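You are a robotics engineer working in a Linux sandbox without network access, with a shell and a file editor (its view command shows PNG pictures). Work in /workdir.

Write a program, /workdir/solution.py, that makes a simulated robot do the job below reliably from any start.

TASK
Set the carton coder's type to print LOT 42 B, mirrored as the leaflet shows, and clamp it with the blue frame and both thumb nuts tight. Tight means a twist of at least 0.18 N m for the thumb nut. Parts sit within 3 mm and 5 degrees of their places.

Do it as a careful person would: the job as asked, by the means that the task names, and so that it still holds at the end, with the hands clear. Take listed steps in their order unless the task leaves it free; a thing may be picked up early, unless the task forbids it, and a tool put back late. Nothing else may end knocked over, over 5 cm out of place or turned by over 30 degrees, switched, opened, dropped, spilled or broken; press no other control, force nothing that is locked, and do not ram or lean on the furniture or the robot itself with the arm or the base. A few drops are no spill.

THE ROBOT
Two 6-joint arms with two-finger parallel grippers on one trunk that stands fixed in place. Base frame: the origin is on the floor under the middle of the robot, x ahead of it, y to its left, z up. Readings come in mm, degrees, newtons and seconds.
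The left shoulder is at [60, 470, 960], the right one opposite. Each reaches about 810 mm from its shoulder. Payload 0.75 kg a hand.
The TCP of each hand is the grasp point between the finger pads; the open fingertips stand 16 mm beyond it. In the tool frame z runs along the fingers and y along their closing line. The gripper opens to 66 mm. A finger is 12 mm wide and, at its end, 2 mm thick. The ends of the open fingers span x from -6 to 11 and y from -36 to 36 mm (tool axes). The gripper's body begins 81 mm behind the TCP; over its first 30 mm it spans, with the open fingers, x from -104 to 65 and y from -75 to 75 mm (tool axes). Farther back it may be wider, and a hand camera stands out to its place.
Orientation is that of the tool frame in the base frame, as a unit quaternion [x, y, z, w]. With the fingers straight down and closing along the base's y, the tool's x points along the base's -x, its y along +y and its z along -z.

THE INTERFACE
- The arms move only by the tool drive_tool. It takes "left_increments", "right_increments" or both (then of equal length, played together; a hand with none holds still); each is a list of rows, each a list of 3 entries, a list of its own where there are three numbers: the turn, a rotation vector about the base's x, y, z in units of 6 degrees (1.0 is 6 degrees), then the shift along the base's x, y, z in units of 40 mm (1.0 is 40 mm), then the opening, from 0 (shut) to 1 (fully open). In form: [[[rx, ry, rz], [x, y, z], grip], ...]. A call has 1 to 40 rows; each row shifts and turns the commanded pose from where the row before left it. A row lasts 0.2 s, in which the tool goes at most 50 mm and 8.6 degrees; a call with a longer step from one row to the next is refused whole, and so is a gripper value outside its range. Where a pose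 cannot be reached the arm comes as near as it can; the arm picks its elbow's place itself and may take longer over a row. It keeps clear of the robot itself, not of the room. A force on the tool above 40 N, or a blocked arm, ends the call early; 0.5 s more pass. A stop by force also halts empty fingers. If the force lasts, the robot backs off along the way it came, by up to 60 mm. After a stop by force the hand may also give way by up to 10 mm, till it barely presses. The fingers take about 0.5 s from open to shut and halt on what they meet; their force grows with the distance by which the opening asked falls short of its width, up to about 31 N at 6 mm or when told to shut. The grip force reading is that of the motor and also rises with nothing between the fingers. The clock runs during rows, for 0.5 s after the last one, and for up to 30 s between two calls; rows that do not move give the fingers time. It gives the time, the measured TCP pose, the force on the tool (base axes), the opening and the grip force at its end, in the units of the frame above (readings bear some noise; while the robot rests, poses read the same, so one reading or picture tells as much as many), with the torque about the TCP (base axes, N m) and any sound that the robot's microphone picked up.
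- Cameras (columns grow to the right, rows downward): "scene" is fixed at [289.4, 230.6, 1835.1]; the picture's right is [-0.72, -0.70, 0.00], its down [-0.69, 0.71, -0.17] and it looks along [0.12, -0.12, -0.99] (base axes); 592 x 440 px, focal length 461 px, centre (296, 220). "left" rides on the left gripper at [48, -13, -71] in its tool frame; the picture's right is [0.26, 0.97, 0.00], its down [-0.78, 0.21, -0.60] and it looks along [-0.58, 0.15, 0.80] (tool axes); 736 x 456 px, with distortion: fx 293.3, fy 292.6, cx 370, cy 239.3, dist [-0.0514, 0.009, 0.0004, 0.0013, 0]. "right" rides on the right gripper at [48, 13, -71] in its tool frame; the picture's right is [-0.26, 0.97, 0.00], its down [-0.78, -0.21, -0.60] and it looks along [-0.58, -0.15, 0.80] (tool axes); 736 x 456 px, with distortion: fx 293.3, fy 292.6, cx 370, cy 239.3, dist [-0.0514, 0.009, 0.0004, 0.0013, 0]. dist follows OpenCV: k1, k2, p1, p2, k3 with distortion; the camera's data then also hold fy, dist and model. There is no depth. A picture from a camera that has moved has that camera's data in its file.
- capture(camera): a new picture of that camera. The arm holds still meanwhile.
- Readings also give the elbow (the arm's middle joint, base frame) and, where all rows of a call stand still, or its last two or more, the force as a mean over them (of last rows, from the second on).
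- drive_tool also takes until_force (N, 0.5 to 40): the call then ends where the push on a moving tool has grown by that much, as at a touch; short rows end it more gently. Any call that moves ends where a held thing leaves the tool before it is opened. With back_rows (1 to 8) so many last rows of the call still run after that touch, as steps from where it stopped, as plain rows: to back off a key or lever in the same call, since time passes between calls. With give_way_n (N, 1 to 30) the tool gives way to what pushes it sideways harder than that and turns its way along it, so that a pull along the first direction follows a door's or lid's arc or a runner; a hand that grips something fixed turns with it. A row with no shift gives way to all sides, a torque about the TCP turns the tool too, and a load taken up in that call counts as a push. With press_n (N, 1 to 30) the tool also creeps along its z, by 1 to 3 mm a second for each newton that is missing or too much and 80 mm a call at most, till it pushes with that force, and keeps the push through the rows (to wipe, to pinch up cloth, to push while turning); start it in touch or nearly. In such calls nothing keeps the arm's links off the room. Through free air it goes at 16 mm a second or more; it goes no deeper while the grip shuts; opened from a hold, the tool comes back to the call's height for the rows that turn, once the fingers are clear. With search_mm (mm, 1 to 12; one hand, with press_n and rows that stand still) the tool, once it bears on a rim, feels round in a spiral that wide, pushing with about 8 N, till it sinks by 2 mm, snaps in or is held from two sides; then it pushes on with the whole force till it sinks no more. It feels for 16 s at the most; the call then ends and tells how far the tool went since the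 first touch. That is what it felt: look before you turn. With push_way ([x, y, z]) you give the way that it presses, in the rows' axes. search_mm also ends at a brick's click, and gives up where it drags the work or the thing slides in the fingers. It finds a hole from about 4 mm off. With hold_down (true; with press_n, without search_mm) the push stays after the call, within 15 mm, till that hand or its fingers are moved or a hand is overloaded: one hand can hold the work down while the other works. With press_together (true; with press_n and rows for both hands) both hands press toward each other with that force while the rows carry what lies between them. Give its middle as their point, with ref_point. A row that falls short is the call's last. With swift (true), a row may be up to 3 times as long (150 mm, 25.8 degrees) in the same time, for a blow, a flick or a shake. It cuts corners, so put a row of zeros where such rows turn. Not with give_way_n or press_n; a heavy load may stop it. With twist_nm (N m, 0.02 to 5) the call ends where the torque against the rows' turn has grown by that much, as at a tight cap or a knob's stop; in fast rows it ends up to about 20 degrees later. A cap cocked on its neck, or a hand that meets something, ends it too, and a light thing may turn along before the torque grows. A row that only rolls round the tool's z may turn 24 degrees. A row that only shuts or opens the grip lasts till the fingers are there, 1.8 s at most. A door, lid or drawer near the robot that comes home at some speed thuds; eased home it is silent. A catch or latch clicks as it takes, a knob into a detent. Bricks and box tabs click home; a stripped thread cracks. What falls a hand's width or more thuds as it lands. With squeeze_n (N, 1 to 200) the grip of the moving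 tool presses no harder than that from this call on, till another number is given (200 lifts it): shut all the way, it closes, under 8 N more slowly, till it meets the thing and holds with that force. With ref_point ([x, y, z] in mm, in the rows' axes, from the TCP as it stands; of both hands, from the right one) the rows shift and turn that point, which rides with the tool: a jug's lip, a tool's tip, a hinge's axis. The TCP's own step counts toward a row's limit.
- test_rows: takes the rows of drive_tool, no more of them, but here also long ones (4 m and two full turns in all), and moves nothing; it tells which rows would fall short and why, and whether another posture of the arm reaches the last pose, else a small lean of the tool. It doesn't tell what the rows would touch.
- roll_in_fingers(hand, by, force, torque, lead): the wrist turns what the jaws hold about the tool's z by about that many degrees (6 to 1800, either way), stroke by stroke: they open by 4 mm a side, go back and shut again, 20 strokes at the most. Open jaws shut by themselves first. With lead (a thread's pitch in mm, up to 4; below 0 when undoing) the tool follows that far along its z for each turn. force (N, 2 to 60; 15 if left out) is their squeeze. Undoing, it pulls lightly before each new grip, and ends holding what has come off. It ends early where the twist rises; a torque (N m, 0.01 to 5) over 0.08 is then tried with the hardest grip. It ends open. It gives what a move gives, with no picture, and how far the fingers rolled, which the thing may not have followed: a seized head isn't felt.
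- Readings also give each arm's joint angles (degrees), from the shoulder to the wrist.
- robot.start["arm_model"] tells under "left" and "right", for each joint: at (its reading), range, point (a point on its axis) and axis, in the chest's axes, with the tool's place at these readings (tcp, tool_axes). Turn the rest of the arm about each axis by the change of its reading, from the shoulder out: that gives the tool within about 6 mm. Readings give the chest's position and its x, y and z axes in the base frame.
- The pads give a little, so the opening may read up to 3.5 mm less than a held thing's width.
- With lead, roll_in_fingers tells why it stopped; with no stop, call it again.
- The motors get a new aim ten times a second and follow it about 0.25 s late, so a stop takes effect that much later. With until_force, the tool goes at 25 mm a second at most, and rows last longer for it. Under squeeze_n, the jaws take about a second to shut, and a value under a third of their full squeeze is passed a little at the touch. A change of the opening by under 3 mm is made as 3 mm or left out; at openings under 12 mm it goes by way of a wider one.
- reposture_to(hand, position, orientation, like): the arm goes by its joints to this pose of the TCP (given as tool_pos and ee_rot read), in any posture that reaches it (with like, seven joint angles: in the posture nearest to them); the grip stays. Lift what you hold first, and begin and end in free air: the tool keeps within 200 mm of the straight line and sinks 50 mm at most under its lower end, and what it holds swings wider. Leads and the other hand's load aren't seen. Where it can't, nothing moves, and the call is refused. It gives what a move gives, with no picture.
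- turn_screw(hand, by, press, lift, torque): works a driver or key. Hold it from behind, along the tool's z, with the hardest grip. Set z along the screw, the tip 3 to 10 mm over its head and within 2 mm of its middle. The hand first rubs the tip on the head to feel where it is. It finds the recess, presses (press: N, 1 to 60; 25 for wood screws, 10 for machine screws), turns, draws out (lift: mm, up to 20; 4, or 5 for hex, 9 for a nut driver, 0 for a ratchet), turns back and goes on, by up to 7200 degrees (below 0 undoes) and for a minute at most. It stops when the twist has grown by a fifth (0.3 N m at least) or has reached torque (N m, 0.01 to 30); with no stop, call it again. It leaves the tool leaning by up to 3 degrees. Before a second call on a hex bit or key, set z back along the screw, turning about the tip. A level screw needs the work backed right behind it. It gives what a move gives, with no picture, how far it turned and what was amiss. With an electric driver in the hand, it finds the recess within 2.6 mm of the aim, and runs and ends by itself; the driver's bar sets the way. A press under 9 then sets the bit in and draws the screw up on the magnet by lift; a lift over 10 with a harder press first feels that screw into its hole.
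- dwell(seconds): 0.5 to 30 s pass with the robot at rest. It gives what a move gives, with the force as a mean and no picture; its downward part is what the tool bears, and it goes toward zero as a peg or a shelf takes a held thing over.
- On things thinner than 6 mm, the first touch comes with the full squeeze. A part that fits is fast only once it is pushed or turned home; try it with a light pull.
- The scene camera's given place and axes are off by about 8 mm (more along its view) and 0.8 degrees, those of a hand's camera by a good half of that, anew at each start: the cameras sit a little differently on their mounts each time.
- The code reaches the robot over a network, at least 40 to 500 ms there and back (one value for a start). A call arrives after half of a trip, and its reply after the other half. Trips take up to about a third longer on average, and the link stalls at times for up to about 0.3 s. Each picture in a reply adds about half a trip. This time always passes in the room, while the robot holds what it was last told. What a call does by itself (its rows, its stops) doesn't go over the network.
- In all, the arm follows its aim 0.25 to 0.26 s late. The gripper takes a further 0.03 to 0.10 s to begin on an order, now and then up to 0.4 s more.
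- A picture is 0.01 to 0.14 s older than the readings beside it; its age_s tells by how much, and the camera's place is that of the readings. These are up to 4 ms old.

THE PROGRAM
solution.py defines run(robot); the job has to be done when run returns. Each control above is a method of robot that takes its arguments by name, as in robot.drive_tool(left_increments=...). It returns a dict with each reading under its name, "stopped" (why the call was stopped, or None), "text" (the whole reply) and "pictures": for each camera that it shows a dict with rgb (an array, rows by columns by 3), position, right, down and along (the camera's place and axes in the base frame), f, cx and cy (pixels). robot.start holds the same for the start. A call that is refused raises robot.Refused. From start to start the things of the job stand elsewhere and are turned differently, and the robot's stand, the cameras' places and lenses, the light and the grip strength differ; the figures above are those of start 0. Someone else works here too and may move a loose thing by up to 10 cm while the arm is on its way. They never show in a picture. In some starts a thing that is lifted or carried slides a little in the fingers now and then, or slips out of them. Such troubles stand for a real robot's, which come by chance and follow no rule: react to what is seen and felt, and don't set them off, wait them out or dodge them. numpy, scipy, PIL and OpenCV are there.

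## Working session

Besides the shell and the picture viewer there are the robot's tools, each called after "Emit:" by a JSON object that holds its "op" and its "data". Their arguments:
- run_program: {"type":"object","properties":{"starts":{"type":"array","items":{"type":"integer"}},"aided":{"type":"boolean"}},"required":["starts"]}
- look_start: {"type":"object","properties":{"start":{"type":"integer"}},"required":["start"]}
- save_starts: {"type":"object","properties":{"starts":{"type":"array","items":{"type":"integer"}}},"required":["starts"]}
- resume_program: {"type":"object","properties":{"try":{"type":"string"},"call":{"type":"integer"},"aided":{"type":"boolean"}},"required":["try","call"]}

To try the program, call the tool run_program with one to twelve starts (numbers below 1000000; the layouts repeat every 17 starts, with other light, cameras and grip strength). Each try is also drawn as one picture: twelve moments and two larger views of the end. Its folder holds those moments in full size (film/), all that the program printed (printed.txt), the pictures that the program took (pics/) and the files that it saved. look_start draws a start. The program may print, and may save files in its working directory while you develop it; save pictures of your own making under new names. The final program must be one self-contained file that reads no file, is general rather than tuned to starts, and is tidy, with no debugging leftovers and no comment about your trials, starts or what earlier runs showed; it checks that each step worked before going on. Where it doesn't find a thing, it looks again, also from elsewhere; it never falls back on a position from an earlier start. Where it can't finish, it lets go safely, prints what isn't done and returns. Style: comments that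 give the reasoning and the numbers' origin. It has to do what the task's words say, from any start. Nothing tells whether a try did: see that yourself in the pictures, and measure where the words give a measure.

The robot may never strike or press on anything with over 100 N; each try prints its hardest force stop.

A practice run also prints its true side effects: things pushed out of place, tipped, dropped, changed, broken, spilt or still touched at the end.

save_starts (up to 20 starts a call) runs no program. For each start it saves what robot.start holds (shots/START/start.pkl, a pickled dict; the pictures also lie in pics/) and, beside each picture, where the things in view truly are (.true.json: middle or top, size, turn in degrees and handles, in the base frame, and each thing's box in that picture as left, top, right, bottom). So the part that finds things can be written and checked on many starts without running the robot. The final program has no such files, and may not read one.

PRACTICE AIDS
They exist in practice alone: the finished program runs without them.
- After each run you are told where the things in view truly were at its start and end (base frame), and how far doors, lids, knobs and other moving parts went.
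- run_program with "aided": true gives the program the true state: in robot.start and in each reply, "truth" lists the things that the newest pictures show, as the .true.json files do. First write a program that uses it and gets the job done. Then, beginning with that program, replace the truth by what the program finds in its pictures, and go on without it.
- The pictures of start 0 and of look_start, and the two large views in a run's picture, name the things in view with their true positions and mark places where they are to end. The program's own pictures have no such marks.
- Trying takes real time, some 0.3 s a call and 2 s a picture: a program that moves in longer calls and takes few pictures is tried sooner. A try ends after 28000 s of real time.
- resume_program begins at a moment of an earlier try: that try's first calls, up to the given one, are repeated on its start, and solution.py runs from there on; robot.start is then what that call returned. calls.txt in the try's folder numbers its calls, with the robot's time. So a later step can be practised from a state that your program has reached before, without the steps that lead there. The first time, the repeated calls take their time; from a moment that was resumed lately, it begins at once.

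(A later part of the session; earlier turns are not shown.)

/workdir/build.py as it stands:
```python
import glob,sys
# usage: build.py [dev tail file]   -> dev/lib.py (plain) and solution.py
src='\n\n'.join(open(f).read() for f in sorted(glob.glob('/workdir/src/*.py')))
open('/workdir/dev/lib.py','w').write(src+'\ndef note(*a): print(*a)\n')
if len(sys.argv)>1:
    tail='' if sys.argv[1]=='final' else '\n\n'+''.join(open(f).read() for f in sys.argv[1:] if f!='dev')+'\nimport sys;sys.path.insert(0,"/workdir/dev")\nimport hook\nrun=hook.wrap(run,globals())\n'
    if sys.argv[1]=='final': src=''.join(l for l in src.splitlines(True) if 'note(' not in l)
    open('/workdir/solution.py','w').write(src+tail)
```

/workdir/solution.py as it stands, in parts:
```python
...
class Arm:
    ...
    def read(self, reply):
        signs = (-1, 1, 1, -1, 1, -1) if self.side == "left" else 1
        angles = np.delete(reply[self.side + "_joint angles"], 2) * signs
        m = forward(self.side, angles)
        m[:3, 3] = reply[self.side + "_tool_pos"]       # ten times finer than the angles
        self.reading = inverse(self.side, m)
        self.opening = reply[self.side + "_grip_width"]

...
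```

Emit:
{"op": "run_program", "data": {"starts": [1025,1029,1030,1031,1032,1033,1034,1035,1036,1037,1038,1039]}}

```text
start 1025: the program ran to its end; ended at 1389 s after 669 calls; force stops 0; side effects: none; picture: runs/053_start1025/film.png
truly, at the start (base frame, mm): letter b type block middle [351.0, 422.0, 768.0], turned 160.0 degrees; figure two type block middle [449.0, 275.0, 771.0], turned -54.0 degrees; figure four type block middle [488.0, 283.0, 771.0], turned 15.0 degrees; word lot type block middle [429.0, 111.0, 771.0], turned 8.0 degrees; clamp frame middle [401.0, -129.0, 773.0], turned -88.0 degrees; thumb nut middle [412.0, 451.0, 770.0], turned 51.0 degrees; thumb nut middle [544.0, 256.0, 770.0], turned -97.0 degrees; letter a type block middle [355.0, 317.0, 779.0], turned -86.0 degrees; figure seven type block middle [371.0, 111.0, 779.0], turned -86.0 degrees; frame rest middle [401.0, -129.0, 764.0], turned -88.0 degrees; marker cap middle [595.0, 360.0, 766.0], turned 12.0 degrees; figure one type block middle [364.0, 202.0, 779.0], turned -86.0 degrees; type board middle [363.0, 217.0, 762.0], turned -86.0 degrees; marker pen middle [607.0, 309.0, 767.0], turned 12.0 degrees; type holder middle [511.0, 53.0, 779.0], turned -86.0 degrees; leaflet middle [584.0, -260.0, 890.0], turned -131.0 degrees
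truly, at the end (base frame, mm): letter b type block middle [505.0, 131.0, 785.0], turned -86.0 degrees; figure two type block middle [506.0, 114.0, 785.0], turned -86.0 degrees; figure four type block middle [507.0, 99.0, 785.0], turned -86.0 degrees; word lot type block middle [509.0, 73.0, 785.0], turned -86.0 degrees; clamp frame middle [508.0, 97.0, 782.0], turned -86.0 degrees; thumb nut middle [502.0, 168.0, 797.0], turned -11.0 degrees; thumb nut middle [512.0, 28.0, 797.0], turned -111.0 degrees; letter a type block middle [355.0, 317.0, 779.0], turned -86.0 degrees; figure one type block middle [364.0, 202.0, 779.0], turned -86.0 degrees; type board middle [363.0, 217.0, 762.0], turned -86.0 degrees; leaflet middle [584.0, -260.0, 890.0], turned -131.0 degrees
truly, parts that move: rear open box tuck flap turns from 10 (shut) to 80 (open) degrees: 62 at the start, 62 to 62 on the way, 62 at the end; rear open box lid turns from 0 (shut) to 115 (open) degrees: 115 at the start, 115 to 115 on the way, 115 at the end; rear open box right dust flap turns from 0 (shut) to 150 (open) degrees: 112 at the start, 112 to 112 on the way, 112 at the end

start 1029: the program ran to its end; ended at 1876 s after 744 calls; force stops 0; side effects: none; picture: runs/053_start1029/film.png
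truly, at the start (base frame, mm): letter b type block middle [340.0, 176.0, 772.0], turned 169.0 degrees; figure two type block middle [399.0, -165.0, 772.0], turned 30.0 degrees; figure four type block middle [331.0, 81.0, 772.0], turned 103.0 degrees; word lot type block middle [426.0, 272.0, 772.0], turned 0.0 degrees; clamp frame middle [354.0, -291.0, 773.0], turned -64.0 degrees; thumb nut middle [551.0, 40.0, 770.0], turned 140.0 degrees; thumb nut middle [329.0, 30.0, 770.0], turned 2.0 degrees; figure one type block middle [389.0, 28.0, 780.0], turned -96.0 degrees; letter a type block middle [401.0, 142.0, 780.0], turned -96.0 degrees; type board middle [391.0, 43.0, 762.0], turned -96.0 degrees; figure seven type block middle [380.0, -63.0, 780.0], turned -96.0 degrees; type holder middle [508.0, -144.0, 780.0], turned -96.0 degrees; frame rest middle [354.0, -291.0, 764.0], turned -64.0 degrees; marker pen middle [648.0, 90.0, 767.0], turned 2.0 degrees; marker cap middle [645.0, 143.0, 766.0], turned 2.0 degrees; leaflet middle [525.0, -466.0, 891.0], turned -141.0 degrees
truly, at the end (base frame, mm): letter b type block middle [516.0, -67.0, 786.0], turned -96.0 degrees; figure two type block middle [514.0, -83.0, 786.0], turned -96.0 degrees; figure four type block middle [513.0, -98.0, 786.0], turned -96.0 degrees; word lot type block middle [510.0, -124.0, 786.0], turned -96.0 degrees; clamp frame middle [513.0, -100.0, 783.0], turned 84.0 degrees; thumb nut middle [505.0, -169.0, 798.0], turned -51.0 degrees; thumb nut middle [520.0, -30.0, 798.0], turned -170.0 degrees; leaflet middle [525.0, -466.0, 891.0], turned -141.0 degrees; frame rest middle [354.0, -291.0, 764.0], turned -64.0 degrees
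truly, parts that move: rear open box tuck flap turns from 10 (shut) to 80 (open) degrees: 62 at the start, 62 to 62 on the way, 62 at the end; rear open box lid turns from 0 (shut) to 115 (open) degrees: 115 at the start, 115 to 115 on the way, 115 at the end; rear open box right dust flap turns from 0 (shut) to 150 (open) degrees: 112 at the start, 112 to 112 on the way, 112 at the end
Trying again: the 4 is not where it was

start 1030: the program ran to its end; ended at 1528 s after 688 calls; force stops 0; side effects: none; picture: runs/053_start1030/film.png
truly, at the start (base frame, mm): letter b type block middle [406.0, 315.0, 756.0], turned 104.0 degrees; figure two type block middle [602.0, 320.0, 756.0], turned 52.0 degrees; figure four type block middle [571.0, 190.0, 756.0], turned -162.0 degrees; word lot type block middle [411.0, 4.0, 761.0], turned 117.0 degrees; clamp frame middle [384.0, -147.0, 758.0], turned -74.0 degrees; thumb nut middle [328.0, -18.0, 755.0], turned -124.0 degrees; thumb nut middle [500.0, 178.0, 755.0], turned -58.0 degrees; figure seven type block middle [413.0, 75.0, 764.0], turned -103.0 degrees; frame rest middle [384.0, -147.0, 749.0], turned -74.0 degrees; figure one type block middle [432.0, 164.0, 764.0], turned -103.0 degrees; type holder middle [510.0, -37.0, 764.0], turned -102.0 degrees; letter a type block middle [457.0, 276.0, 764.0], turned -103.0 degrees; type board middle [436.0, 179.0, 747.0], turned -103.0 degrees; leaflet middle [492.0, -358.0, 875.0], turned -147.0 degrees; rear open box tuck flap middle [702.0, -168.0, 915.0], turned to 62.0 degrees (shut 10.0, open 80.0); rear open box lid middle [722.0, -169.0, 858.0], turned to 115.0 degrees (shut 0.0, open 115.0)
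truly, at the end (base frame, mm): letter b type block middle [527.0, 39.0, 770.0], turned -102.0 degrees; figure two type block middle [524.0, 23.0, 770.0], turned -102.0 degrees; figure four type block middle [520.0, 8.0, 770.0], turned -102.0 degrees; word lot type block middle [515.0, -17.0, 770.0], turned -102.0 degrees; clamp frame middle [521.0, 8.0, 767.0], turned 78.0 degrees; thumb nut middle [534.0, 76.0, 782.0], turned -102.0 degrees; thumb nut middle [505.0, -61.0, 782.0], turned -145.0 degrees; leaflet middle [492.0, -358.0, 875.0], turned -147.0 degrees; letter a type block middle [457.0, 277.0, 764.0], turned -103.0 degrees; sweet sachet middle [523.0, -546.0, 752.0], turned 158.0 degrees; sweet sachet middle [536.0, -530.0, 746.0], turned 99.0 degrees; sweet sachet middle [544.0, -587.0, 756.0], turned 114.0 degrees; sweet sachet middle [515.0, -645.0, 746.0], turned -122.0 degrees
truly, parts that move: rear open box tuck flap turns from 10 (shut) to 80 (open) degrees: 62 at the start, 62 to 62 on the way, 62 at the end; rear open box lid turns from 0 (shut) to 115 (open) degrees: 115 at the start, 115 to 115 on the way, 115 at the end; rear open box right dust flap turns from 0 (shut) to 150 (open) degrees: 112 at the start, 112 to 112 on the way, 112 at the end

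start 1031: the program ran to its end; ended at 1507 s after 641 calls; force stops 0; side effects: none; picture: runs/053_start1031/film.png
truly, at the start (base frame, mm): letter b type block middle [477.0, 307.0, 762.0], turned -146.0 degrees; figure two type block middle [528.0, 300.0, 762.0], turned 112.0 degrees; figure four type block middle [306.0, 316.0, 762.0], turned -126.0 degrees; word lot type block middle [481.0, 243.0, 762.0], turned -64.0 degrees; clamp frame middle [384.0, -80.0, 764.0], turned -104.0 degrees; thumb nut middle [495.0, 424.0, 761.0], turned -72.0 degrees; thumb nut middle [369.0, 457.0, 761.0], turned 15.0 degrees; figure seven type block middle [369.0, 118.0, 770.0], turned -86.0 degrees; frame rest middle [384.0, -80.0, 755.0], turned -104.0 degrees; figure one type block middle [363.0, 209.0, 770.0], turned -86.0 degrees; type board middle [362.0, 224.0, 753.0], turned -86.0 degrees; type holder middle [508.0, 58.0, 771.0], turned -86.0 degrees; letter a type block middle [356.0, 324.0, 770.0], turned -86.0 degrees; marker cap middle [597.0, 363.0, 757.0], turned 12.0 degrees; leaflet middle [577.0, -257.0, 882.0], turned -131.0 degrees; marker pen middle [608.0, 312.0, 758.0], turned 12.0 degrees
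truly, at the end (base frame, mm): letter b type block middle [503.0, 137.0, 776.0], turned -87.0 degrees; figure two type block middle [504.0, 120.0, 776.0], turned -87.0 degrees; figure four type block middle [505.0, 104.0, 776.0], turned -87.0 degrees; word lot type block middle [507.0, 78.0, 776.0], turned -87.0 degrees; clamp frame middle [506.0, 102.0, 774.0], turned -87.0 degrees; thumb nut middle [509.0, 33.0, 789.0], turned 151.0 degrees; thumb nut middle [501.0, 172.0, 789.0], turned 159.0 degrees; letter a type block middle [356.0, 324.0, 770.0], turned -86.0 degrees; figure one type block middle [363.0, 209.0, 770.0], turned -86.0 degrees; type board middle [362.0, 224.0, 753.0], turned -86.0 degrees
truly, parts that move: rear open box tuck flap turns from 10 (shut) to 80 (open) degrees: 62 at the start, 62 to 62 on the way, 62 at the end; rear open box lid turns from 0 (shut) to 115 (open) degrees: 115 at the start, 115 to 115 on the way, 115 at the end; rear open box right dust flap turns from 0 (shut) to 150 (open) degrees: 112 at the start, 112 to 112 on the way, 112 at the end; rear open box left dust flap turns from 0 (shut) to 150 (open) degrees: 112 at the start, 112 to 112 on the way, 112 at the end
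Trying again: the left arm halted: stopped in row 6 (left hand): the held thing left the tool; the commanded pose is now the measured one

start 1032: the program ran to its end; ended at 1596 s after 751 calls; force stops 0; side effects: none; picture: runs/053_start1032/film.png
truly, at the start (base frame, mm): letter b type block middle [481.0, 57.0, 757.0], turned -115.0 degrees; figure two type block middle [461.0, 175.0, 757.0], turned 83.0 degrees; figure four type block middle [451.0, -53.0, 757.0], turned -19.0 degrees; word lot type block middle [533.0, 274.0, 757.0], turned -65.0 degrees; clamp frame middle [459.0, -198.0, 758.0], turned -109.0 degrees; thumb nut middle [458.0, 102.0, 755.0], turned -110.0 degrees; thumb nut middle [312.0, 302.0, 755.0], turned -20.0 degrees; figure one type block middle [393.0, 148.0, 765.0], turned -84.0 degrees; letter a type block middle [380.0, 262.0, 765.0], turned -84.0 degrees; frame rest middle [459.0, -198.0, 749.0], turned -109.0 degrees; type board middle [391.0, 162.0, 747.0], turned -84.0 degrees; figure seven type block middle [403.0, 57.0, 765.0], turned -84.0 degrees; type holder middle [545.0, 3.0, 765.0], turned -84.0 degrees; leaflet middle [628.0, -307.0, 876.0], turned -129.0 degrees
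truly, at the end (base frame, mm): letter b type block middle [537.0, 80.0, 771.0], turned -84.0 degrees; figure two type block middle [539.0, 64.0, 771.0], turned -84.0 degrees; figure four type block middle [540.0, 49.0, 771.0], turned -84.0 degrees; word lot type block middle [543.0, 23.0, 771.0], turned -84.0 degrees; clamp frame middle [541.0, 47.0, 768.0], turned 96.0 degrees; thumb nut middle [547.0, -22.0, 783.0], turned -167.0 degrees; thumb nut middle [533.0, 118.0, 783.0], turned 164.0 degrees; letter a type block middle [380.0, 262.0, 765.0], turned -84.0 degrees
truly, parts that move: rear open box tuck flap turns from 10 (shut) to 80 (open) degrees: 62 at the start, 62 to 62 on the way, 62 at the end; rear open box lid turns from 0 (shut) to 115 (open) degrees: 115 at the start, 115 to 115 on the way, 115 at the end; rear open box right dust flap turns from 0 (shut) to 150 (open) degrees: 112 at the start, 112 to 112 on the way, 112 at the end

start 1033: the program ran to its end; ended at 1700 s after 765 calls; force stops 0; side effects: none; picture: runs/053_start1033/film.png
truly, at the start (base frame, mm): letter b type block middle [299.0, -144.0, 771.0], turned 77.0 degrees; figure two type block middle [542.0, 192.0, 771.0], turned 73.0 degrees; figure four type block middle [452.0, 101.0, 771.0], turned 81.0 degrees; word lot type block middle [472.0, 169.0, 771.0], turned -71.0 degrees; clamp frame middle [375.0, -231.0, 773.0], turned -92.0 degrees; thumb nut middle [440.0, -38.0, 770.0], turned -11.0 degrees; thumb nut middle [301.0, 33.0, 770.0], turned 114.0 degrees; figure one type block middle [365.0, 26.0, 779.0], turned -88.0 degrees; letter a type block middle [360.0, 141.0, 779.0], turned -88.0 degrees; type board middle [364.0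, 41.0, 762.0], turned -88.0 degrees; figure seven type block middle [368.0, -65.0, 779.0], turned -88.0 degrees; frame rest middle [375.0, -231.0, 764.0], turned -92.0 degrees; type holder middle [506.0, -129.0, 779.0], turned -88.0 degrees; marker pen middle [612.0, 123.0, 767.0], turned 10.0 degrees; marker cap middle [602.0, 174.0, 766.0], turned 10.0 degrees; leaflet middle [567.0, -445.0, 890.0], turned -133.0 degrees
truly, at the end (base frame, mm): letter b type block middle [503.0, -50.0, 785.0], turned -88.0 degrees; figure two type block middle [504.0, -67.0, 785.0], turned -88.0 degrees; figure four type block middle [504.0, -82.0, 785.0], turned -88.0 degrees; word lot type block middle [505.0, -108.0, 785.0], turned -88.0 degrees; clamp frame middle [505.0, -83.0, 782.0], turned -88.0 degrees; thumb nut middle [506.0, -153.0, 797.0], turned -150.0 degrees; thumb nut middle [502.0, -14.0, 797.0], turned -78.0 degrees; leaflet middle [567.0, -445.0, 890.0], turned -133.0 degrees; frame rest middle [374.0, -231.0, 764.0], turned -91.0 degrees; letter a type block middle [360.0, 141.0, 779.0], turned -88.0 degrees
truly, parts that move: rear open box tuck flap turns from 10 (shut) to 80 (open) degrees: 62 at the start, 62 to 62 on the way, 62 at the end; rear open box lid turns from 0 (shut) to 115 (open) degrees: 115 at the start, 115 to 115 on the way, 115 at the end; rear open box right dust flap turns from 0 (shut) to 150 (open) degrees: 112 at the start, 112 to 112 on the way, 112 at the end
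Trying again: the LOT is not where it was
Trying again: the right arm halted: stopped in row 5 (right hand): the held thing left the tool; the commanded pose is now the measured one

start 1034: the program ran to its end; ended at 1720 s after 641 calls; force stops 0; side effects: none; picture: runs/053_start1034/film.png
truly, at the start (base frame, mm): letter b type block middle [267.0, -40.0, 763.0], turned 18.0 degrees; figure two type block middle [351.0, 404.0, 763.0], turned -142.0 degrees; figure four type block middle [464.0, 258.0, 763.0], turned 121.0 degrees; word lot type block middle [528.0, 166.0, 765.0], turned 54.0 degrees; clamp frame middle [328.0, -165.0, 765.0], turned -89.0 degrees; thumb nut middle [412.0, 88.0, 762.0], turned 152.0 degrees; thumb nut middle [361.0, -39.0, 762.0], turned 61.0 degrees; figure one type block middle [348.0, 173.0, 771.0], turned -94.0 degrees; figure seven type block middle [342.0, 83.0, 771.0], turned -94.0 degrees; type board middle [348.0, 188.0, 754.0], turned -94.0 degrees; letter a type block middle [355.0, 288.0, 771.0], turned -94.0 degrees; frame rest middle [328.0, -165.0, 756.0], turned -89.0 degrees; type holder middle [472.0, 5.0, 771.0], turned -94.0 degrees; leaflet middle [500.0, -315.0, 882.0], turned -139.0 degrees; marker pen middle [604.0, 245.0, 759.0], turned 4.0 degrees; marker cap middle [599.0, 297.0, 758.0], turned 4.0 degrees
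truly, at the end (base frame, mm): letter b type block middle [477.0, 83.0, 777.0], turned -94.0 degrees; figure two type block middle [476.0, 67.0, 777.0], turned -94.0 degrees; figure four type block middle [475.0, 51.0, 777.0], turned -94.0 degrees; word lot type block middle [473.0, 25.0, 777.0], turned -94.0 degrees; clamp frame middle [476.0, 51.0, 774.0], turned 86.0 degrees; thumb nut middle [470.0, -20.0, 789.0], turned -32.0 degrees; thumb nut middle [479.0, 120.0, 789.0], turned 136.0 degrees; letter a type block middle [355.0, 288.0, 771.0], turned -94.0 degrees; leaflet middle [500.0, -315.0, 882.0], turned -139.0 degrees; figure one type block middle [348.0, 173.0, 771.0], turned -94.0 degrees; type board middle [348.0, 188.0, 754.0], turned -94.0 degrees; sweet sachet middle [558.0, -497.0, 759.0], turned 166.0 degrees; frame rest middle [328.0, -165.0, 756.0], turned -89.0 degrees; sweet sachet middle [569.0, -479.0, 753.0], turned 107.0 degrees; sweet sachet middle [584.0, -534.0, 763.0], turned 122.0 degrees; sweet sachet middle [564.0, -596.0, 753.0], turned -114.0 degrees
truly, parts that move: rear open box tuck flap turns from 10 (shut) to 80 (open) degrees: 62 at the start, 62 to 62 on the way, 62 at the end; rear open box lid turns from 0 (shut) to 115 (open) degrees: 115 at the start, 115 to 115 on the way, 115 at the end; rear open box right dust flap turns from 0 (shut) to 150 (open) degrees: 112 at the start, 112 to 112 on the way, 112 at the end

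start 1035: the program ran to its end; ended at 1410 s after 579 calls; force stops 0; side effects: none; picture: runs/053_start1035/film.png
truly, at the start (base frame, mm): letter b type block middle [361.0, 170.0, 756.0], turned -128.0 degrees; figure two type block middle [296.0, -67.0, 749.0], turned 169.0 degrees; figure four type block middle [353.0, 32.0, 756.0], turned 86.0 degrees; word lot type block middle [477.0, 292.0, 756.0], turned -167.0 degrees; clamp frame middle [250.0, -191.0, 757.0], turned -94.0 degrees; thumb nut middle [395.0, 117.0, 754.0], turned -105.0 degrees; thumb nut middle [397.0, 236.0, 754.0], turned -132.0 degrees; letter a type block middle [316.0, 225.0, 764.0], turned -96.0 degrees; figure one type block middle [305.0, 111.0, 764.0], turned -96.0 degrees; type board middle [306.0, 126.0, 746.0], turned -96.0 degrees; figure seven type block middle [296.0, 20.0, 764.0], turned -96.0 degrees; marker cap middle [560.0, 225.0, 750.0], turned 2.0 degrees; marker pen middle [564.0, 172.0, 751.0], turned 2.0 degrees; frame rest middle [250.0, -191.0, 748.0], turned -94.0 degrees; type holder middle [423.0, -62.0, 764.0], turned -96.0 degrees; rear open box tuck flap middle [628.0, -172.0, 914.0], turned to 62.0 degrees (shut 10.0, open 80.0)
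truly, at the end (base frame, mm): letter b type block middle [431.0, 15.0, 770.0], turned -96.0 degrees; figure two type block middle [429.0, -1.0, 770.0], turned -96.0 degrees; figure four type block middle [427.0, -17.0, 770.0], turned -96.0 degrees; word lot type block middle [425.0, -42.0, 770.0], turned -96.0 degrees; clamp frame middle [428.0, -18.0, 767.0], turned 83.0 degrees; thumb nut middle [420.0, -87.0, 782.0], turned -105.0 degrees; thumb nut middle [435.0, 52.0, 782.0], turned -50.0 degrees; leaflet middle [439.0, -384.0, 875.0], turned -141.0 degrees; letter a type block middle [316.0, 225.0, 764.0], turned -96.0 degrees; frame rest middle [250.0, -191.0, 748.0], turned -94.0 degrees; sweet sachet middle [503.0, -677.0, 751.0], turned -109.0 degrees
truly, parts that move: rear open box tuck flap turns from 10 (shut) to 80 (open) degrees: 62 at the start, 62 to 62 on the way, 62 at the end; rear open box lid turns from 0 (shut) to 115 (open) degrees: 115 at the start, 115 to 115 on the way, 115 at the end; rear open box right dust flap turns from 0 (shut) to 150 (open) degrees: 112 at the start, 112 to 112 on the way, 112 at the end

start 1036: the program ran to its end; ended at 1632 s after 648 calls; force stops 0; side effects: none; picture: runs/053_start1036/film.png
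truly, at the start (base frame, mm): letter b type block middle [403.0, 157.0, 763.0], turned -106.0 degrees; figure two type block middle [405.0, 27.0, 763.0], turned 139.0 degrees; figure four type block middle [394.0, 73.0, 763.0], turned -147.0 degrees; word lot type block middle [478.0, 179.0, 763.0], turned -71.0 degrees; clamp frame middle [395.0, -188.0, 764.0], turned -80.0 degrees; thumb nut middle [371.0, 276.0, 761.0], turned -177.0 degrees; thumb nut middle [479.0, 295.0, 761.0], turned 104.0 degrees; frame rest middle [395.0, -188.0, 755.0], turned -80.0 degrees; figure seven type block middle [347.0, 30.0, 771.0], turned -81.0 degrees; letter a type block middle [313.0, 233.0, 771.0], turned -81.0 degrees; type holder middle [491.0, -17.0, 771.0], turned -81.0 degrees; figure one type block middle [332.0, 119.0, 771.0], turned -81.0 degrees; type board middle [329.0, 134.0, 753.0], turned -81.0 degrees; leaflet middle [590.0, -323.0, 882.0], turned -126.0 degrees; marker cap middle [549.0, 296.0, 757.0], turned 17.0 degrees; marker pen middle [566.0, 247.0, 758.0], turned 17.0 degrees
truly, at the end (base frame, mm): letter b type block middle [479.0, 61.0, 777.0], turned -81.0 degrees; figure two type block middle [481.0, 45.0, 777.0], turned -81.0 degrees; figure four type block middle [484.0, 30.0, 777.0], turned -81.0 degrees; word lot type block middle [487.0, 4.0, 777.0], turned -81.0 degrees; clamp frame middle [484.0, 29.0, 774.0], turned 99.0 degrees; thumb nut middle [473.0, 97.0, 789.0], turned 43.0 degrees; thumb nut middle [495.0, -41.0, 789.0], turned 161.0 degrees; letter a type block middle [313.0, 233.0, 771.0], turned -81.0 degrees; leaflet middle [590.0, -323.0, 882.0], turned -126.0 degrees; frame rest middle [396.0, -188.0, 755.0],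 turned -81.0 degrees; marker cap middle [549.0, 296.0, 757.0], turned 17.0 degrees
truly, parts that move: rear open box tuck flap turns from 10 (shut) to 80 (open) degrees: 62 at the start, 62 to 62 on the way, 62 at the end; rear open box lid turns from 0 (shut) to 115 (open) degrees: 115 at the start, 115 to 115 on the way, 115 at the end; rear open box right dust flap turns from 0 (shut) to 150 (open) degrees: 112 at the start, 112 to 112 on the way, 112 at the end

start 1037: the program ran to its end; ended at 1673 s after 735 calls; force stops 0; side effects: none; picture: runs/053_start1037/film.png
truly, at the start (base frame, mm): letter b type block middle [330.0, -87.0, 772.0], turned -45.0 degrees; figure two type block middle [431.0, 362.0, 772.0], turned 47.0 degrees; figure four type block middle [455.0, -36.0, 772.0], turned 132.0 degrees; word lot type block middle [528.0, 248.0, 772.0], turned -160.0 degrees; clamp frame middle [395.0, -209.0, 774.0], turned -85.0 degrees; thumb nut middle [454.0, 243.0, 771.0], turned 73.0 degrees; thumb nut middle [526.0, 341.0, 771.0], turned -128.0 degrees; figure one type block middle [392.0, 124.0, 780.0], turned -91.0 degrees; figure seven type block middle [390.0, 33.0, 780.0], turned -91.0 degrees; type board middle [392.0, 139.0, 763.0], turned -91.0 degrees; letter a type block middle [395.0, 239.0, 780.0], turned -91.0 degrees; frame rest middle [395.0, -209.0, 765.0], turned -85.0 degrees; type holder middle [523.0, -39.0, 780.0], turned -91.0 degrees; leaflet middle [564.0, -358.0, 891.0], turned -136.0 degrees; marker pen middle [645.0, 205.0, 768.0], turned 7.0 degrees; marker cap middle [638.0, 257.0, 767.0], turned 7.0 degrees
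truly, at the end (base frame, mm): letter b type block middle [526.0, 40.0, 786.0], turned -91.0 degrees; figure two type block middle [525.0, 24.0, 786.0], turned -92.0 degrees; figure four type block middle [525.0, 8.0, 786.0], turned -92.0 degrees; word lot type block middle [524.0, -18.0, 786.0], turned -91.0 degrees; clamp frame middle [525.0, 7.0, 783.0], turned 88.0 degrees; thumb nut middle [522.0, -64.0, 798.0], turned -94.0 degrees; thumb nut middle [526.0, 76.0, 798.0], turned 23.0 degrees; leaflet middle [564.0, -358.0, 891.0], turned -136.0 degrees; letter a type block middle [395.0, 239.0, 780.0], turned -91.0 degrees; frame rest middle [394.0, -209.0, 765.0], turned -85.0 degrees
truly, parts that move: rear open box tuck flap turns from 10 (shut) to 80 (open) degrees: 62 at the start, 62 to 62 on the way, 62 at the end; rear open box lid turns from 0 (shut) to 115 (open) degrees: 115 at the start, 115 to 115 on the way, 115 at the end; rear open box right dust flap turns from 0 (shut) to 150 (open) degrees: 112 at the start, 112 to 112 on the way, 112 at the end

start 1038: the program ran to its end; ended at 1620 s after 704 calls; force stops 0; side effects: none; picture: runs/053_start1038/film.png
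truly, at the start (base frame, mm): letter b type block middle [510.0, 46.0, 754.0], turned -119.0 degrees; figure two type block middle [463.0, 118.0, 754.0], turned -29.0 degrees; figure four type block middle [452.0, -96.0, 757.0], turned -109.0 degrees; word lot type block middle [312.0, 143.0, 754.0], turned 81.0 degrees; clamp frame middle [365.0, -240.0, 756.0], turned -69.0 degrees; thumb nut middle [487.0, 286.0, 753.0], turned 19.0 degrees; thumb nut middle [482.0, 218.0, 753.0], turned -107.0 degrees; letter a type block middle [365.0, 156.0, 762.0], turned -90.0 degrees; frame rest middle [365.0, -240.0, 747.0], turned -69.0 degrees; figure one type block middle [366.0, 41.0, 762.0], turned -90.0 degrees; type board middle [366.0, 56.0, 745.0], turned -90.0 degrees; figure seven type block middle [367.0, -50.0, 762.0], turned -90.0 degrees; type holder middle [502.0, -118.0, 763.0], turned -90.0 degrees; leaflet middle [553.0, -436.0, 874.0], turned -135.0 degrees; rear open box tuck flap middle [718.0, -205.0, 913.0], turned to 62.0 degrees (shut 10.0, open 80.0); marker pen middle [616.0, 130.0, 750.0], turned 8.0 degrees
truly, at the end (base frame, mm): letter b type block middle [502.0, -39.0, 768.0], turned -90.0 degrees; figure two type block middle [502.0, -56.0, 768.0], turned -90.0 degrees; figure four type block middle [502.0, -71.0, 768.0], turned -90.0 degrees; word lot type block middle [502.0, -97.0, 768.0], turned -90.0 degrees; clamp frame middle [503.0, -72.0, 766.0], turned 90.0 degrees; thumb nut middle [501.0, -3.0, 781.0], turned 179.0 degrees; thumb nut middle [502.0, -143.0, 780.0], turned 109.0 degrees; leaflet middle [553.0, -436.0, 874.0], turned -135.0 degrees; frame rest middle [366.0, -241.0, 747.0], turned -69.0 degrees; letter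 a type block middle [365.0, 156.0, 762.0], turned -90.0 degrees
truly, parts that move: rear open box tuck flap turns from 10 (shut) to 80 (open) degrees: 62 at the start, 62 to 62 on the way, 62 at the end; rear open box lid turns from 0 (shut) to 115 (open) degrees: 115 at the start, 115 to 115 on the way, 115 at the end; rear open box right dust flap turns from 0 (shut) to 150 (open) degrees: 112 at the start, 112 to 112 on the way, 112 at the end; rear open box left dust flap turns from 0 (shut) to 150 (open) degrees: 112 at the start, 112 to 112 on the way, 112 at the end

start 1039: the program ran to its end; ended at 1403 s after 578 calls; force stops 0; side effects: none; picture: runs/053_start1039/film.png
truly, at the start (base frame, mm): letter b type block middle [367.0, -79.0, 765.0], turned 40.0 degrees; figure two type block middle [432.0, 119.0, 757.0], turned 112.0 degrees; figure four type block middle [291.0, -78.0, 757.0], turned -99.0 degrees; word lot type block middle [503.0, 137.0, 757.0], turned -72.0 degrees; clamp frame middle [364.0, -211.0, 758.0], turned -75.0 degrees; thumb nut middle [410.0, 204.0, 755.0], turned 64.0 degrees; thumb nut middle [266.0, 66.0, 755.0], turned -175.0 degrees; figure one type block middle [334.0, 43.0, 765.0], turned -84.0 degrees; frame rest middle [364.0, -211.0, 749.0], turned -75.0 degrees; type board middle [333.0, 58.0, 747.0], turned -84.0 degrees; figure seven type block middle [344.0, -47.0, 765.0], turned -84.0 degrees; letter a type block middle [322.0, 157.0, 765.0], turned -84.0 degrees; leaflet middle [576.0, -386.0, 876.0], turned -127.0 degrees; type holder middle [484.0, -77.0, 765.0], turned -82.0 degrees; rear open box tuck flap middle [709.0, -135.0, 915.0], turned to 62.0 degrees (shut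 10.0, open 80.0); marker pen middle [565.0, 184.0, 752.0], turned 16.0 degrees
truly, at the end (base frame, mm): letter b type block middle [473.0, 1.0, 771.0], turned -83.0 degrees; figure two type block middle [475.0, -15.0, 771.0], turned -82.0 degrees; figure four type block middle [477.0, -30.0, 771.0], turned -83.0 degrees; word lot type block middle [481.0, -56.0, 771.0], turned -82.0 degrees; clamp frame middle [479.0, -33.0, 768.0], turned -82.0 degrees; thumb nut middle [468.0, 36.0, 783.0], turned -39.0 degrees; thumb nut middle [487.0, -102.0, 783.0], turned -78.0 degrees; leaflet middle [576.0, -386.0, 876.0], turned -127.0 degrees; frame rest middle [364.0, -211.0, 749.0], turned -75.0 degrees; letter a type block middle [322.0, 157.0, 765.0], turned -84.0 degrees
truly, parts that move: rear open box tuck flap turns from 10 (shut) to 80 (open) degrees: 62 at the start, 62 to 62 on the way, 62 at the end; rear open box lid turns from 0 (shut) to 115 (open) degrees: 115 at the start, 115 to 115 on the way, 115 at the end; rear open box left dust flap turns from 0 (shut) to 150 (open) degrees: 112 at the start, 112 to 112 on the way, 112 at the end; rear open box right dust flap turns from 0 (shut) to 150 (open) degrees: 112 at the start, 112 to 112 on the way, 112 at the end
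```

```bash
cd /workdir && grep -h "handle" runs/053*/out.txt | tr '\n' ' '; echo; grep -H "TROUBLE\|CRASH\|far off" runs/053*/out.txt | cut -c6-170 | head -30; cat runs/053*/printed.txt | cut -c1-150
```

```text
[43 112s] handle 37.00 -41.44 [41 115s] handle 32.88 -41.50 [48 117s] handle 35.50 -61.98 [42 117s] handle 42.37 -58.05 [41 95s] handle 50.48 -48.00 [42 104s] handle 44.00 -39.00 [42 128s] handle 49.75 -61.00 [42 128s] handle 38.76 -49.00 [39 110s] handle 54.53 -26.42 [40 90s] handle 53.64 -51.00 [42 107s] handle 47.45 -37.52 [45 118s] handle 49.10 -45.00 
053_start1029/out.txt:[127 353s] TROUBLE the 4 is not where it was
053_start1031/out.txt:[87 236s] TROUBLE the left arm halted: stopped in row 6 (left hand): the held thing left the tool; the commanded pose is now the measured one
053_start1031/out.txt:[141 343s] far off [-5.12  0.59 -4.93]
053_start1033/out.txt:[80 207s] TROUBLE the LOT is not where it was
053_start1033/out.txt:[211 494s] TROUBLE the right arm halted: stopped in row 5 (right hand): the held thing left the tool; the commanded pose is now the measured on
053_start1036/out.txt:[194 449s] far off [-0.19  1.5   7.09]
053_start1037/out.txt:[240 533s] far off [-0.92  4.86 -5.79]
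053_start1039/out.txt:[144 337s] far off [ 3.44 -1.91  6.73]
Trying again: the 4 is not where it was
Trying again: the left arm halted: stopped in row 6 (left hand): the held thing left the tool; the commanded pose is now the measured one
Trying again: the LOT is not where it was
Trying again: the right arm halted: stopped in row 5 (right hand): the held thing left the tool; the commanded pose is now the measured one
```

View /workdir/runs/053_start1025/film.png

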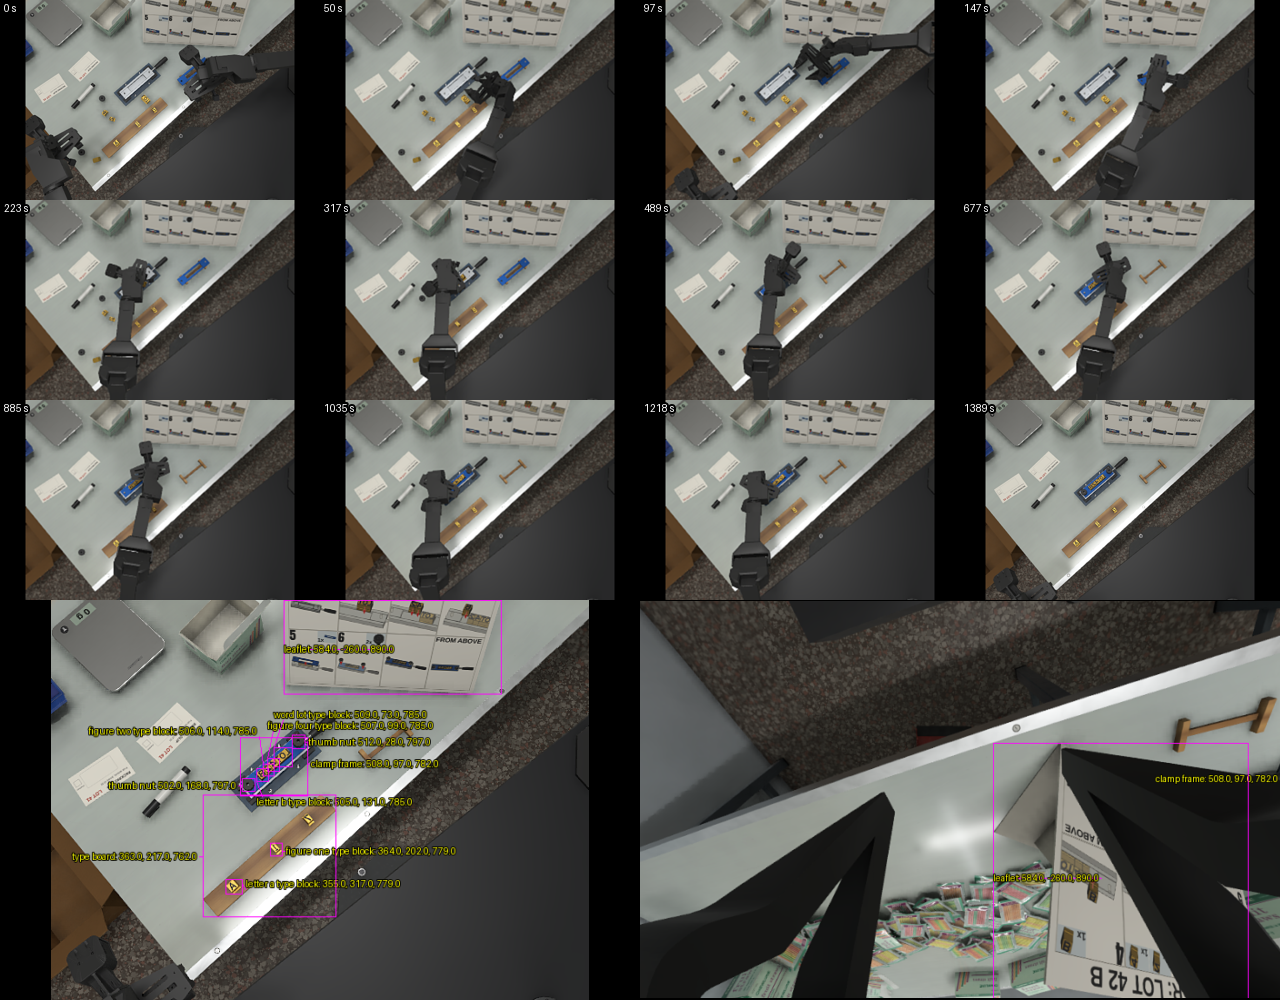

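```bash
cd /workdir && cp -r src tmp/src_053 && python3 build.py final && python3 -c "
import ast;s=open('solution.py').read();t=ast.parse(s)
names={n.id for n in ast.walk(t) if isinstance(n,ast.Name) and isinstance(n.ctx,ast.Load)}|{n.attr for n in ast.walk(t) if isinstance(n,ast.Attribute)}
defs=[n.name for n in ast.walk(t) if isinstance(n,(ast.FunctionDef,ast.ClassDef))]+[x.id for n in t.body if isinstance(n,ast.Assign) for tg in n.targets for x in ast.walk(tg) if isinstance(x,ast.Name)]
print('unused',[d for d in defs if d not in names])
for f in ast.walk(t):
    if isinstance(f,ast.FunctionDef):
        st={n.id for n in ast.walk(f) if isinstance(n,ast.Name) and isinstance(n.ctx,ast.Store)};ld={n.id for n in ast.walk(f) if isinstance(n,ast.Name) and isinstance(n.ctx,ast.Load)}
        if st-ld-{'_'}: print(f.name,st-ld-{'_'})
" && awk 'length>100' solution.py; wc -l solution.py; grep -n -i "open(\|pickle\|truth\|hook\|trial\|start [0-9]\|debug" solution.py; sed -n 1,136p solution.py
```

```text
unused ['run']
2238 solution.py
2115:        They are 7 mm thick where they meet a block's top, and start 4 mm short of it.
"""Set the carton coder's type to LOT 42 B and clamp it with the frame and both thumb nuts.

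The arms are soft and their readings are some degrees off, so everything is placed by the
hand cameras: each arm is first calibrated against the type holder, each part is measured
where it lies and again in the fingers, and the last millimetre is left to the arm's give.

Units are mm, degrees, N and N m.  A pose is a 4 x 4 matrix.  Part sizes were measured on
the parts with the calibrated hand cameras; arm and gripper sizes are from the robot's data.
"""
from collections import namedtuple

import cv2
import numpy as np
from numpy.linalg import inv, norm
from scipy.optimize import least_squares
from scipy.spatial.transform import Rotation


class Trouble(Exception):
    """A step did not work; the message says what was seen or felt."""


class Resisted(Trouble):
    """A turn ended at the twist that it was limited to."""


# ---------------------------------------------------------------- geometry

def pose(x=0.0, y=0.0, z=0.0, rx=0.0, ry=0.0, rz=0.0):
    """The pose with this position and this rotation vector."""
    m = np.eye(4)
    m[:3, :3] = cv2.Rodrigues(np.radians([float(rx), float(ry), float(rz)]))[0]
    m[:3, 3] = x, y, z
    return m


def six(m):
    """Position and rotation vector of a pose: the inverse of pose()."""
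    return np.r_[m[:3, 3], np.degrees(Rotation.from_matrix(m[:3, :3]).as_rotvec())]


def apply(m, points):
    return np.asarray(points, float) @ m[:3, :3].T + m[:3, 3]


def shifted(m, by):
    """The pose (or stack of poses) moved along the base axes."""
    m = np.array(m)
    m[..., :3, 3] += by
    return m


def raised(m, by):
    return shifted(m, (0, 0, by))


def lean(m):
    """Angle between the pose's z axis and the vertical."""
    return np.degrees(np.arccos(np.clip(m[..., 2, 2], -1, 1)))


def heading(v):
    return np.degrees(np.arctan2(v[..., 1], v[..., 0]))


def unit(v):
    return v / (norm(v, axis=-1, keepdims=True) + 1e-12)


def turn_onto(a, b):
    """The shortest rotation that takes direction a to direction b."""
    a, b = unit(np.asarray(a, float)), unit(np.asarray(b, float))
    axis = np.cross(a, b)
    return pose(0, 0, 0, *unit(axis) * np.degrees(np.arctan2(norm(axis), a @ b)))


def box(x0, x1, y0, y1, z0, z1):
    return np.array([(x, y, z) for x in (x0, x1) for y in (y0, y1) for z in (z0, z1)], float)


def circle(radius, z, x=0.0, count=24):
    a = np.arange(count) * 2 * np.pi / count
    return np.c_[x + radius * np.cos(a), radius * np.sin(a), np.full(count, float(z))]


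def rectangle(half_x, half_y, z):
    return np.array([(-half_x, -half_y, z), (half_x, -half_y, z),
                     (half_x, half_y, z), (-half_x, half_y, z)], float)


# ---------------------------------------------------------------- arm kinematics
# Joints: azimuth, shoulder, elbow, forearm roll, wrist pitch, tool spin.  The lengths and
# the crank in the upper arm follow from the joint axes in robot.start["arm_model"].

SHOULDER = {"left": np.array([60.0, 470.0, 960.0]), "right": np.array([60.0, -470.0, 960.0])}
UPPER_ARM, CRANK, FOREARM, HAND = 305.85, 11.25, 300.0, 199.8


def about(axis, angles):
    """Rotation matrices about the y (1) or z (2) axis, for any array of angles."""
    a = np.radians(angles)
    i, j = (axis + 1) % 3, (axis + 2) % 3
    r = np.zeros(np.shape(a) + (3, 3))
    r[..., axis, axis] = 1
    r[..., i, i] = r[..., j, j] = np.cos(a)
    r[..., j, i] = np.sin(a)
    r[..., i, j] = -np.sin(a)
    return r


def forward(side, q):
    """Tool pose(s) for joint angles."""
    q = np.moveaxis(np.asarray(q, float), -1, 0)
    base = about(2, q[0])
    forearm = base @ about(1, q[1] + q[2])
    tool = forearm @ about(2, q[3]) @ about(1, q[4]) @ about(2, q[5])
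    m = np.zeros(tool.shape[:-2] + (4, 4))
    m[..., :3, :3], m[..., 3, 3] = tool, 1
    m[..., :3, 3] = (SHOULDER[side] + UPPER_ARM * (base @ about(1, q[1] + CRANK))[..., 2]
                     + FOREARM * forearm[..., 2] + HAND * tool[..., 2])
    return m


def inverse(side, m):
    """Joint angles (elbow up) for tool pose(s); out of reach, the elbow comes out straight."""
    w = m[..., :3, 3] - HAND * m[..., :3, 2] - SHOULDER[side]
    cosine = ((w * w).sum(-1) - UPPER_ARM ** 2 - FOREARM ** 2) / (2 * UPPER_ARM * FOREARM)
    bend = np.arccos(np.clip(cosine, -1, 1))
    upper = (np.arctan2(norm(w[..., :2], axis=-1), w[..., 2])
             - np.arctan2(FOREARM * np.sin(bend), UPPER_ARM + FOREARM * np.cos(bend)))
    q1, q2, q3 = heading(w), np.degrees(upper) - CRANK, np.degrees(bend) + CRANK
    r = np.swapaxes(about(2, q1) @ about(1, q2 + q3), -1, -2) @ m[..., :3, :3]
    spin = np.degrees(np.arctan2(r[..., 2, 1], -r[..., 2, 0]))
    return np.stack([q1, q2, q3, heading(r[..., 2]), lean(r), spin], -1)
```

```bash
cd /workdir && sed -n 200,371p src/c_parts.py
```

```text
        found = [edges._replace(rough=0.8) for edges in outline(self.solids, eye, "black", 1.5)]
        for end, way in (24, 1), (0, -1):
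            if 0.4 < way * unit(eye - (0, 0, end))[2] < 0.95:        # end on, the bore isn't dark
                found.append(loop(circle(3.1, end, count=12)[::way], "black", 1.5))
        return found

    def oddity(self, m, ground):
        """From above, one on its head looks like an upright one that is sunk by 14 mm."""
        return np.interp(lowest(self, m) - ground, (-15, -3, 3, 8), (0.3, 0, 0, 0.04))


class Frame(Kind):
    stuff, size, slack = "paint", 60, 25

    def __init__(self):
        self.openings = [rectangle(44.5, 10, FRAME_THICKNESS)] + [
            circle(3.85, FRAME_THICKNESS, x) for x in (-STUD_X, STUD_X)]
        super().__init__("frame", [box(-80.3, 80.3, -18, 18, 0, FRAME_THICKNESS)], [pose()],
                         (0, 180), retreats=(0, 1.2), shifts=(0, -25, 25, -50, 50))

    def grip(self, azimuth, tilt):
        """The fingertips' lower corner is level with the frame's underside."""
        t = np.radians(tilt)
        return grip_at((0, 0, 3 * np.cos(t) + 5 * abs(np.sin(t))), azimuth, tilt), 36

    def gaps(self, eye):
        return [self.openings]

    def edges(self, eye):
        """The walls are in shade, so where one shows only its foot gives a sure edge."""
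        outer = loop(rectangle(80.3, 17.95, FRAME_THICKNESS), "blue", 3)
        rims = [outer] + [reverse(loop(opening, "blue", 3)) for opening in self.openings]
        foot = with_walls(only(outer, faces_eye(outer, eye)), eye, FRAME_THICKNESS)
        return ([only(rim, ~faces_eye(rim, eye)) for rim in rims]
                + [reverse(foot)._replace(channel="red")])


BLOCKS = {name: Block(name) for name in TYPE}
NUT, FRAME = Nut(), Frame()
ORDER = [BLOCKS[name] for name in ROW] + [FRAME, NUT, NUT]


def likeness(kind, m, picture, slack):
    """How well the part's colour covers its shape (-1 to 1), and the pixel where it does best.

    The shape is drawn at pose m and slid over the picture by up to `slack` mm.
    """
    middle = apply(m, kind.middle)
    scale = picture.focal[0] / norm(middle - picture.camera[:3, 3])
    border, play = int(2 * scale) + 1, int(slack * scale)
    pixels = [picture.project(apply(m, solid)) for solid in kind.solids]
    origin = np.floor(np.vstack(pixels).min(0)) - border
    size = np.ceil(np.vstack(pixels).max(0) + border - origin).astype(int) + 1
    shape = np.zeros(size[::-1], np.uint8)
    for corners in pixels:
        cv2.fillConvexPoly(shape, cv2.convexHull(np.int32((corners - origin) * 16)), 1, shift=4)
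    around = cv2.dilate(shape, np.ones((2 * border + 1,) * 2, np.uint8))
    for loops in kind.gaps(apply(inv(m), picture.camera[:3, 3])):
        cv2.fillPoly(shape, [np.int32((picture.project(apply(m, c)) - origin) * 16) for c in loops],
                     0, shift=4)
    window = np.c_[np.eye(2), play - origin], tuple(map(int, size + 2 * play))
    seen = ((2 * cv2.warpAffine(picture.channel(kind.stuff), *window) - 1)
            * cv2.warpAffine(picture.clear, *window))
    scores = cv2.matchTemplate(seen, (2 * np.float32(shape) - 1) * around, cv2.TM_CCORR)
    _, best, _, where = cv2.minMaxLoc(scores)
    return best / around.sum(), picture.project(middle) + where - play


def meeting_point(pictures, pixels, near):
    """The point closest to the pixels' rays; `near` settles what they leave open."""
    a, b = 0.01 * np.eye(3), 0.01 * near
    for picture, pixel in zip(pictures, pixels):
        d = picture.rays(pixel)
        across = np.eye(3) - d.T @ d
        a, b = a + across, b + across @ picture.camera[:3, 3]
    return np.linalg.solve(a, b)


class Part:
    """A part as last seen; the score (up to 1) tells how well it matched the pictures."""

    def __init__(self, kind, m, score):
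        self.kind, self.pose, self.score = kind, m, score
        self.turns = 0.0             # of a nut: how far it has been turned on its stud

    @property
    def middle(self):
        return apply(self.pose, self.kind.middle)

    @property
    def edges(self):
        return self.kind.edges if upright(self.pose) else self.kind.shape

    def covers(self, point):
        reach = np.ptp(self.kind.corners, axis=0) / 2 + 2
        return (abs(apply(inv(self.pose), point) - self.kind.middle) < reach).all()


def guess_by_shape(kinds, spot, pictures):
    """Likely poses of a part at a spot: each way of resting, at its two best headings."""
    guesses = []
    for kind in kinds:
        for rest in kind.stances:
            tries = []
            round_ = kind is NUT and abs(rest[2, 2]) > 0.9
            for yaw in [0] if round_ else range(0, 360, 4 if kind is FRAME else 12):
                m = pose(*spot, rz=yaw) @ rest
                scores, pixels = zip(*(likeness(kind, m, p, kind.slack) for p in pictures))
                middle = apply(m, kind.middle)
                m = shifted(m, meeting_point(pictures, pixels, middle) - middle)
                tries.append(Part(kind, m, np.mean(scores)))
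            guesses += best_of(tries, 2)
    return best_of(guesses, 12 if NUT in kinds else 8)


def guess_by_type(blocks, spot, pictures):
    """Likely poses of a block that stands or leans: match its type in the flattened pictures."""
    centre = spot + (0, 0, FACE_Z + 4)       # between a block on the table and one on the board
    cells = np.dstack([*np.meshgrid(*2 * [np.arange(-50, 51) * CELL]), np.zeros((101, 101))])
    tries = {block: [] for block in blocks}
    for rx, ry in [(0, 0), (13, 0), (-13, 0), (0, 13), (0, -13)]:
        plane = pose(*centre, rx, ry)
        flats = [sample(p.channel("yellow"), p.project(apply(plane, cells))) for p in pictures]
        for yaw in range(0, 360, 8):
            turn = cv2.getRotationMatrix2D((50, 50), yaw, 1)
            turned = [cv2.warpAffine(flat, turn, flat.shape) for flat in flats]
            for block in blocks:
                peaks = [cv2.minMaxLoc(cv2.matchTemplate(flat, block.stamp, cv2.TM_CCOEFF_NORMED))
                         for flat in turned]
                _, scores, _, corners = zip(*peaks)
                tries[block].append((np.mean(scores), plane @ pose(rz=yaw), np.array(corners)))
    guesses = []
    for block in blocks:
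        for score, m, corners in sorted(tries[block], key=lambda t: -t[0])[:2]:
            places = (corners + np.array(block.stamp.shape[::-1]) // 2 - 50) * CELL
            pixels = [p.project(apply(m, (*place, 0))) for p, place in zip(pictures, places)]
            face = shifted(m, meeting_point(pictures, pixels, centre) - centre)
            guesses.append(Part(block, face @ pose(z=-FACE_Z), score))
    return best_of(guesses, 6)


def missing(kinds, parts):
    """Those of the kinds of which the bench has more than these parts."""
    known = [part.kind for part in parts]
    return [kind for kind in kinds if known.count(kind) < (2 if kind is NUT else 1)]


def best_of(parts, count):
    return sorted(parts, key=lambda part: -part.score)[:count]


def agreement(kind, m, picture):
    """How well a picture shows a part at about this pose, by its edges, marks and colour.

    The right part scores about 0.8, a wrong one below 0.6.
    """
    found = fit(kind.edges, m, [picture], (0.5, 0.5, 0.5, 0.1, 0.1, 0.1), (3, 2))
    marks = fit(kind.marks, found.pose, [picture], [0.01] * 6, (2,)) if upright(m) else found
    return (found.share + marks.share + likeness(kind, found.pose, picture, 1)[0]) / 3


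def recognise(kinds, spot, pictures, known):
    """Which of these kinds of part lies at a spot, and how; the known parts are not meant."""
    guesses = guess_by_shape(kinds, spot, pictures)
    if kinds[0].stuff == "brass":
        guesses += guess_by_type(kinds, spot, pictures)
    for part in guesses:
        for _ in range(2):      # twice, as a part that leans on something is 15 degrees off a rest
            part.pose = fit(part.kind.edges, part.pose, pictures, (3, 3, 3, 4, 4, 6), (4, 2)).pose
        part.score = np.mean([agreement(part.kind, part.pose, picture) for picture in pictures])
        part.score -= any(other.covers(part.middle) for other in known)
    return max(guesses, key=lambda part: part.score - part.kind.oddity(part.pose, spot[2]))
```

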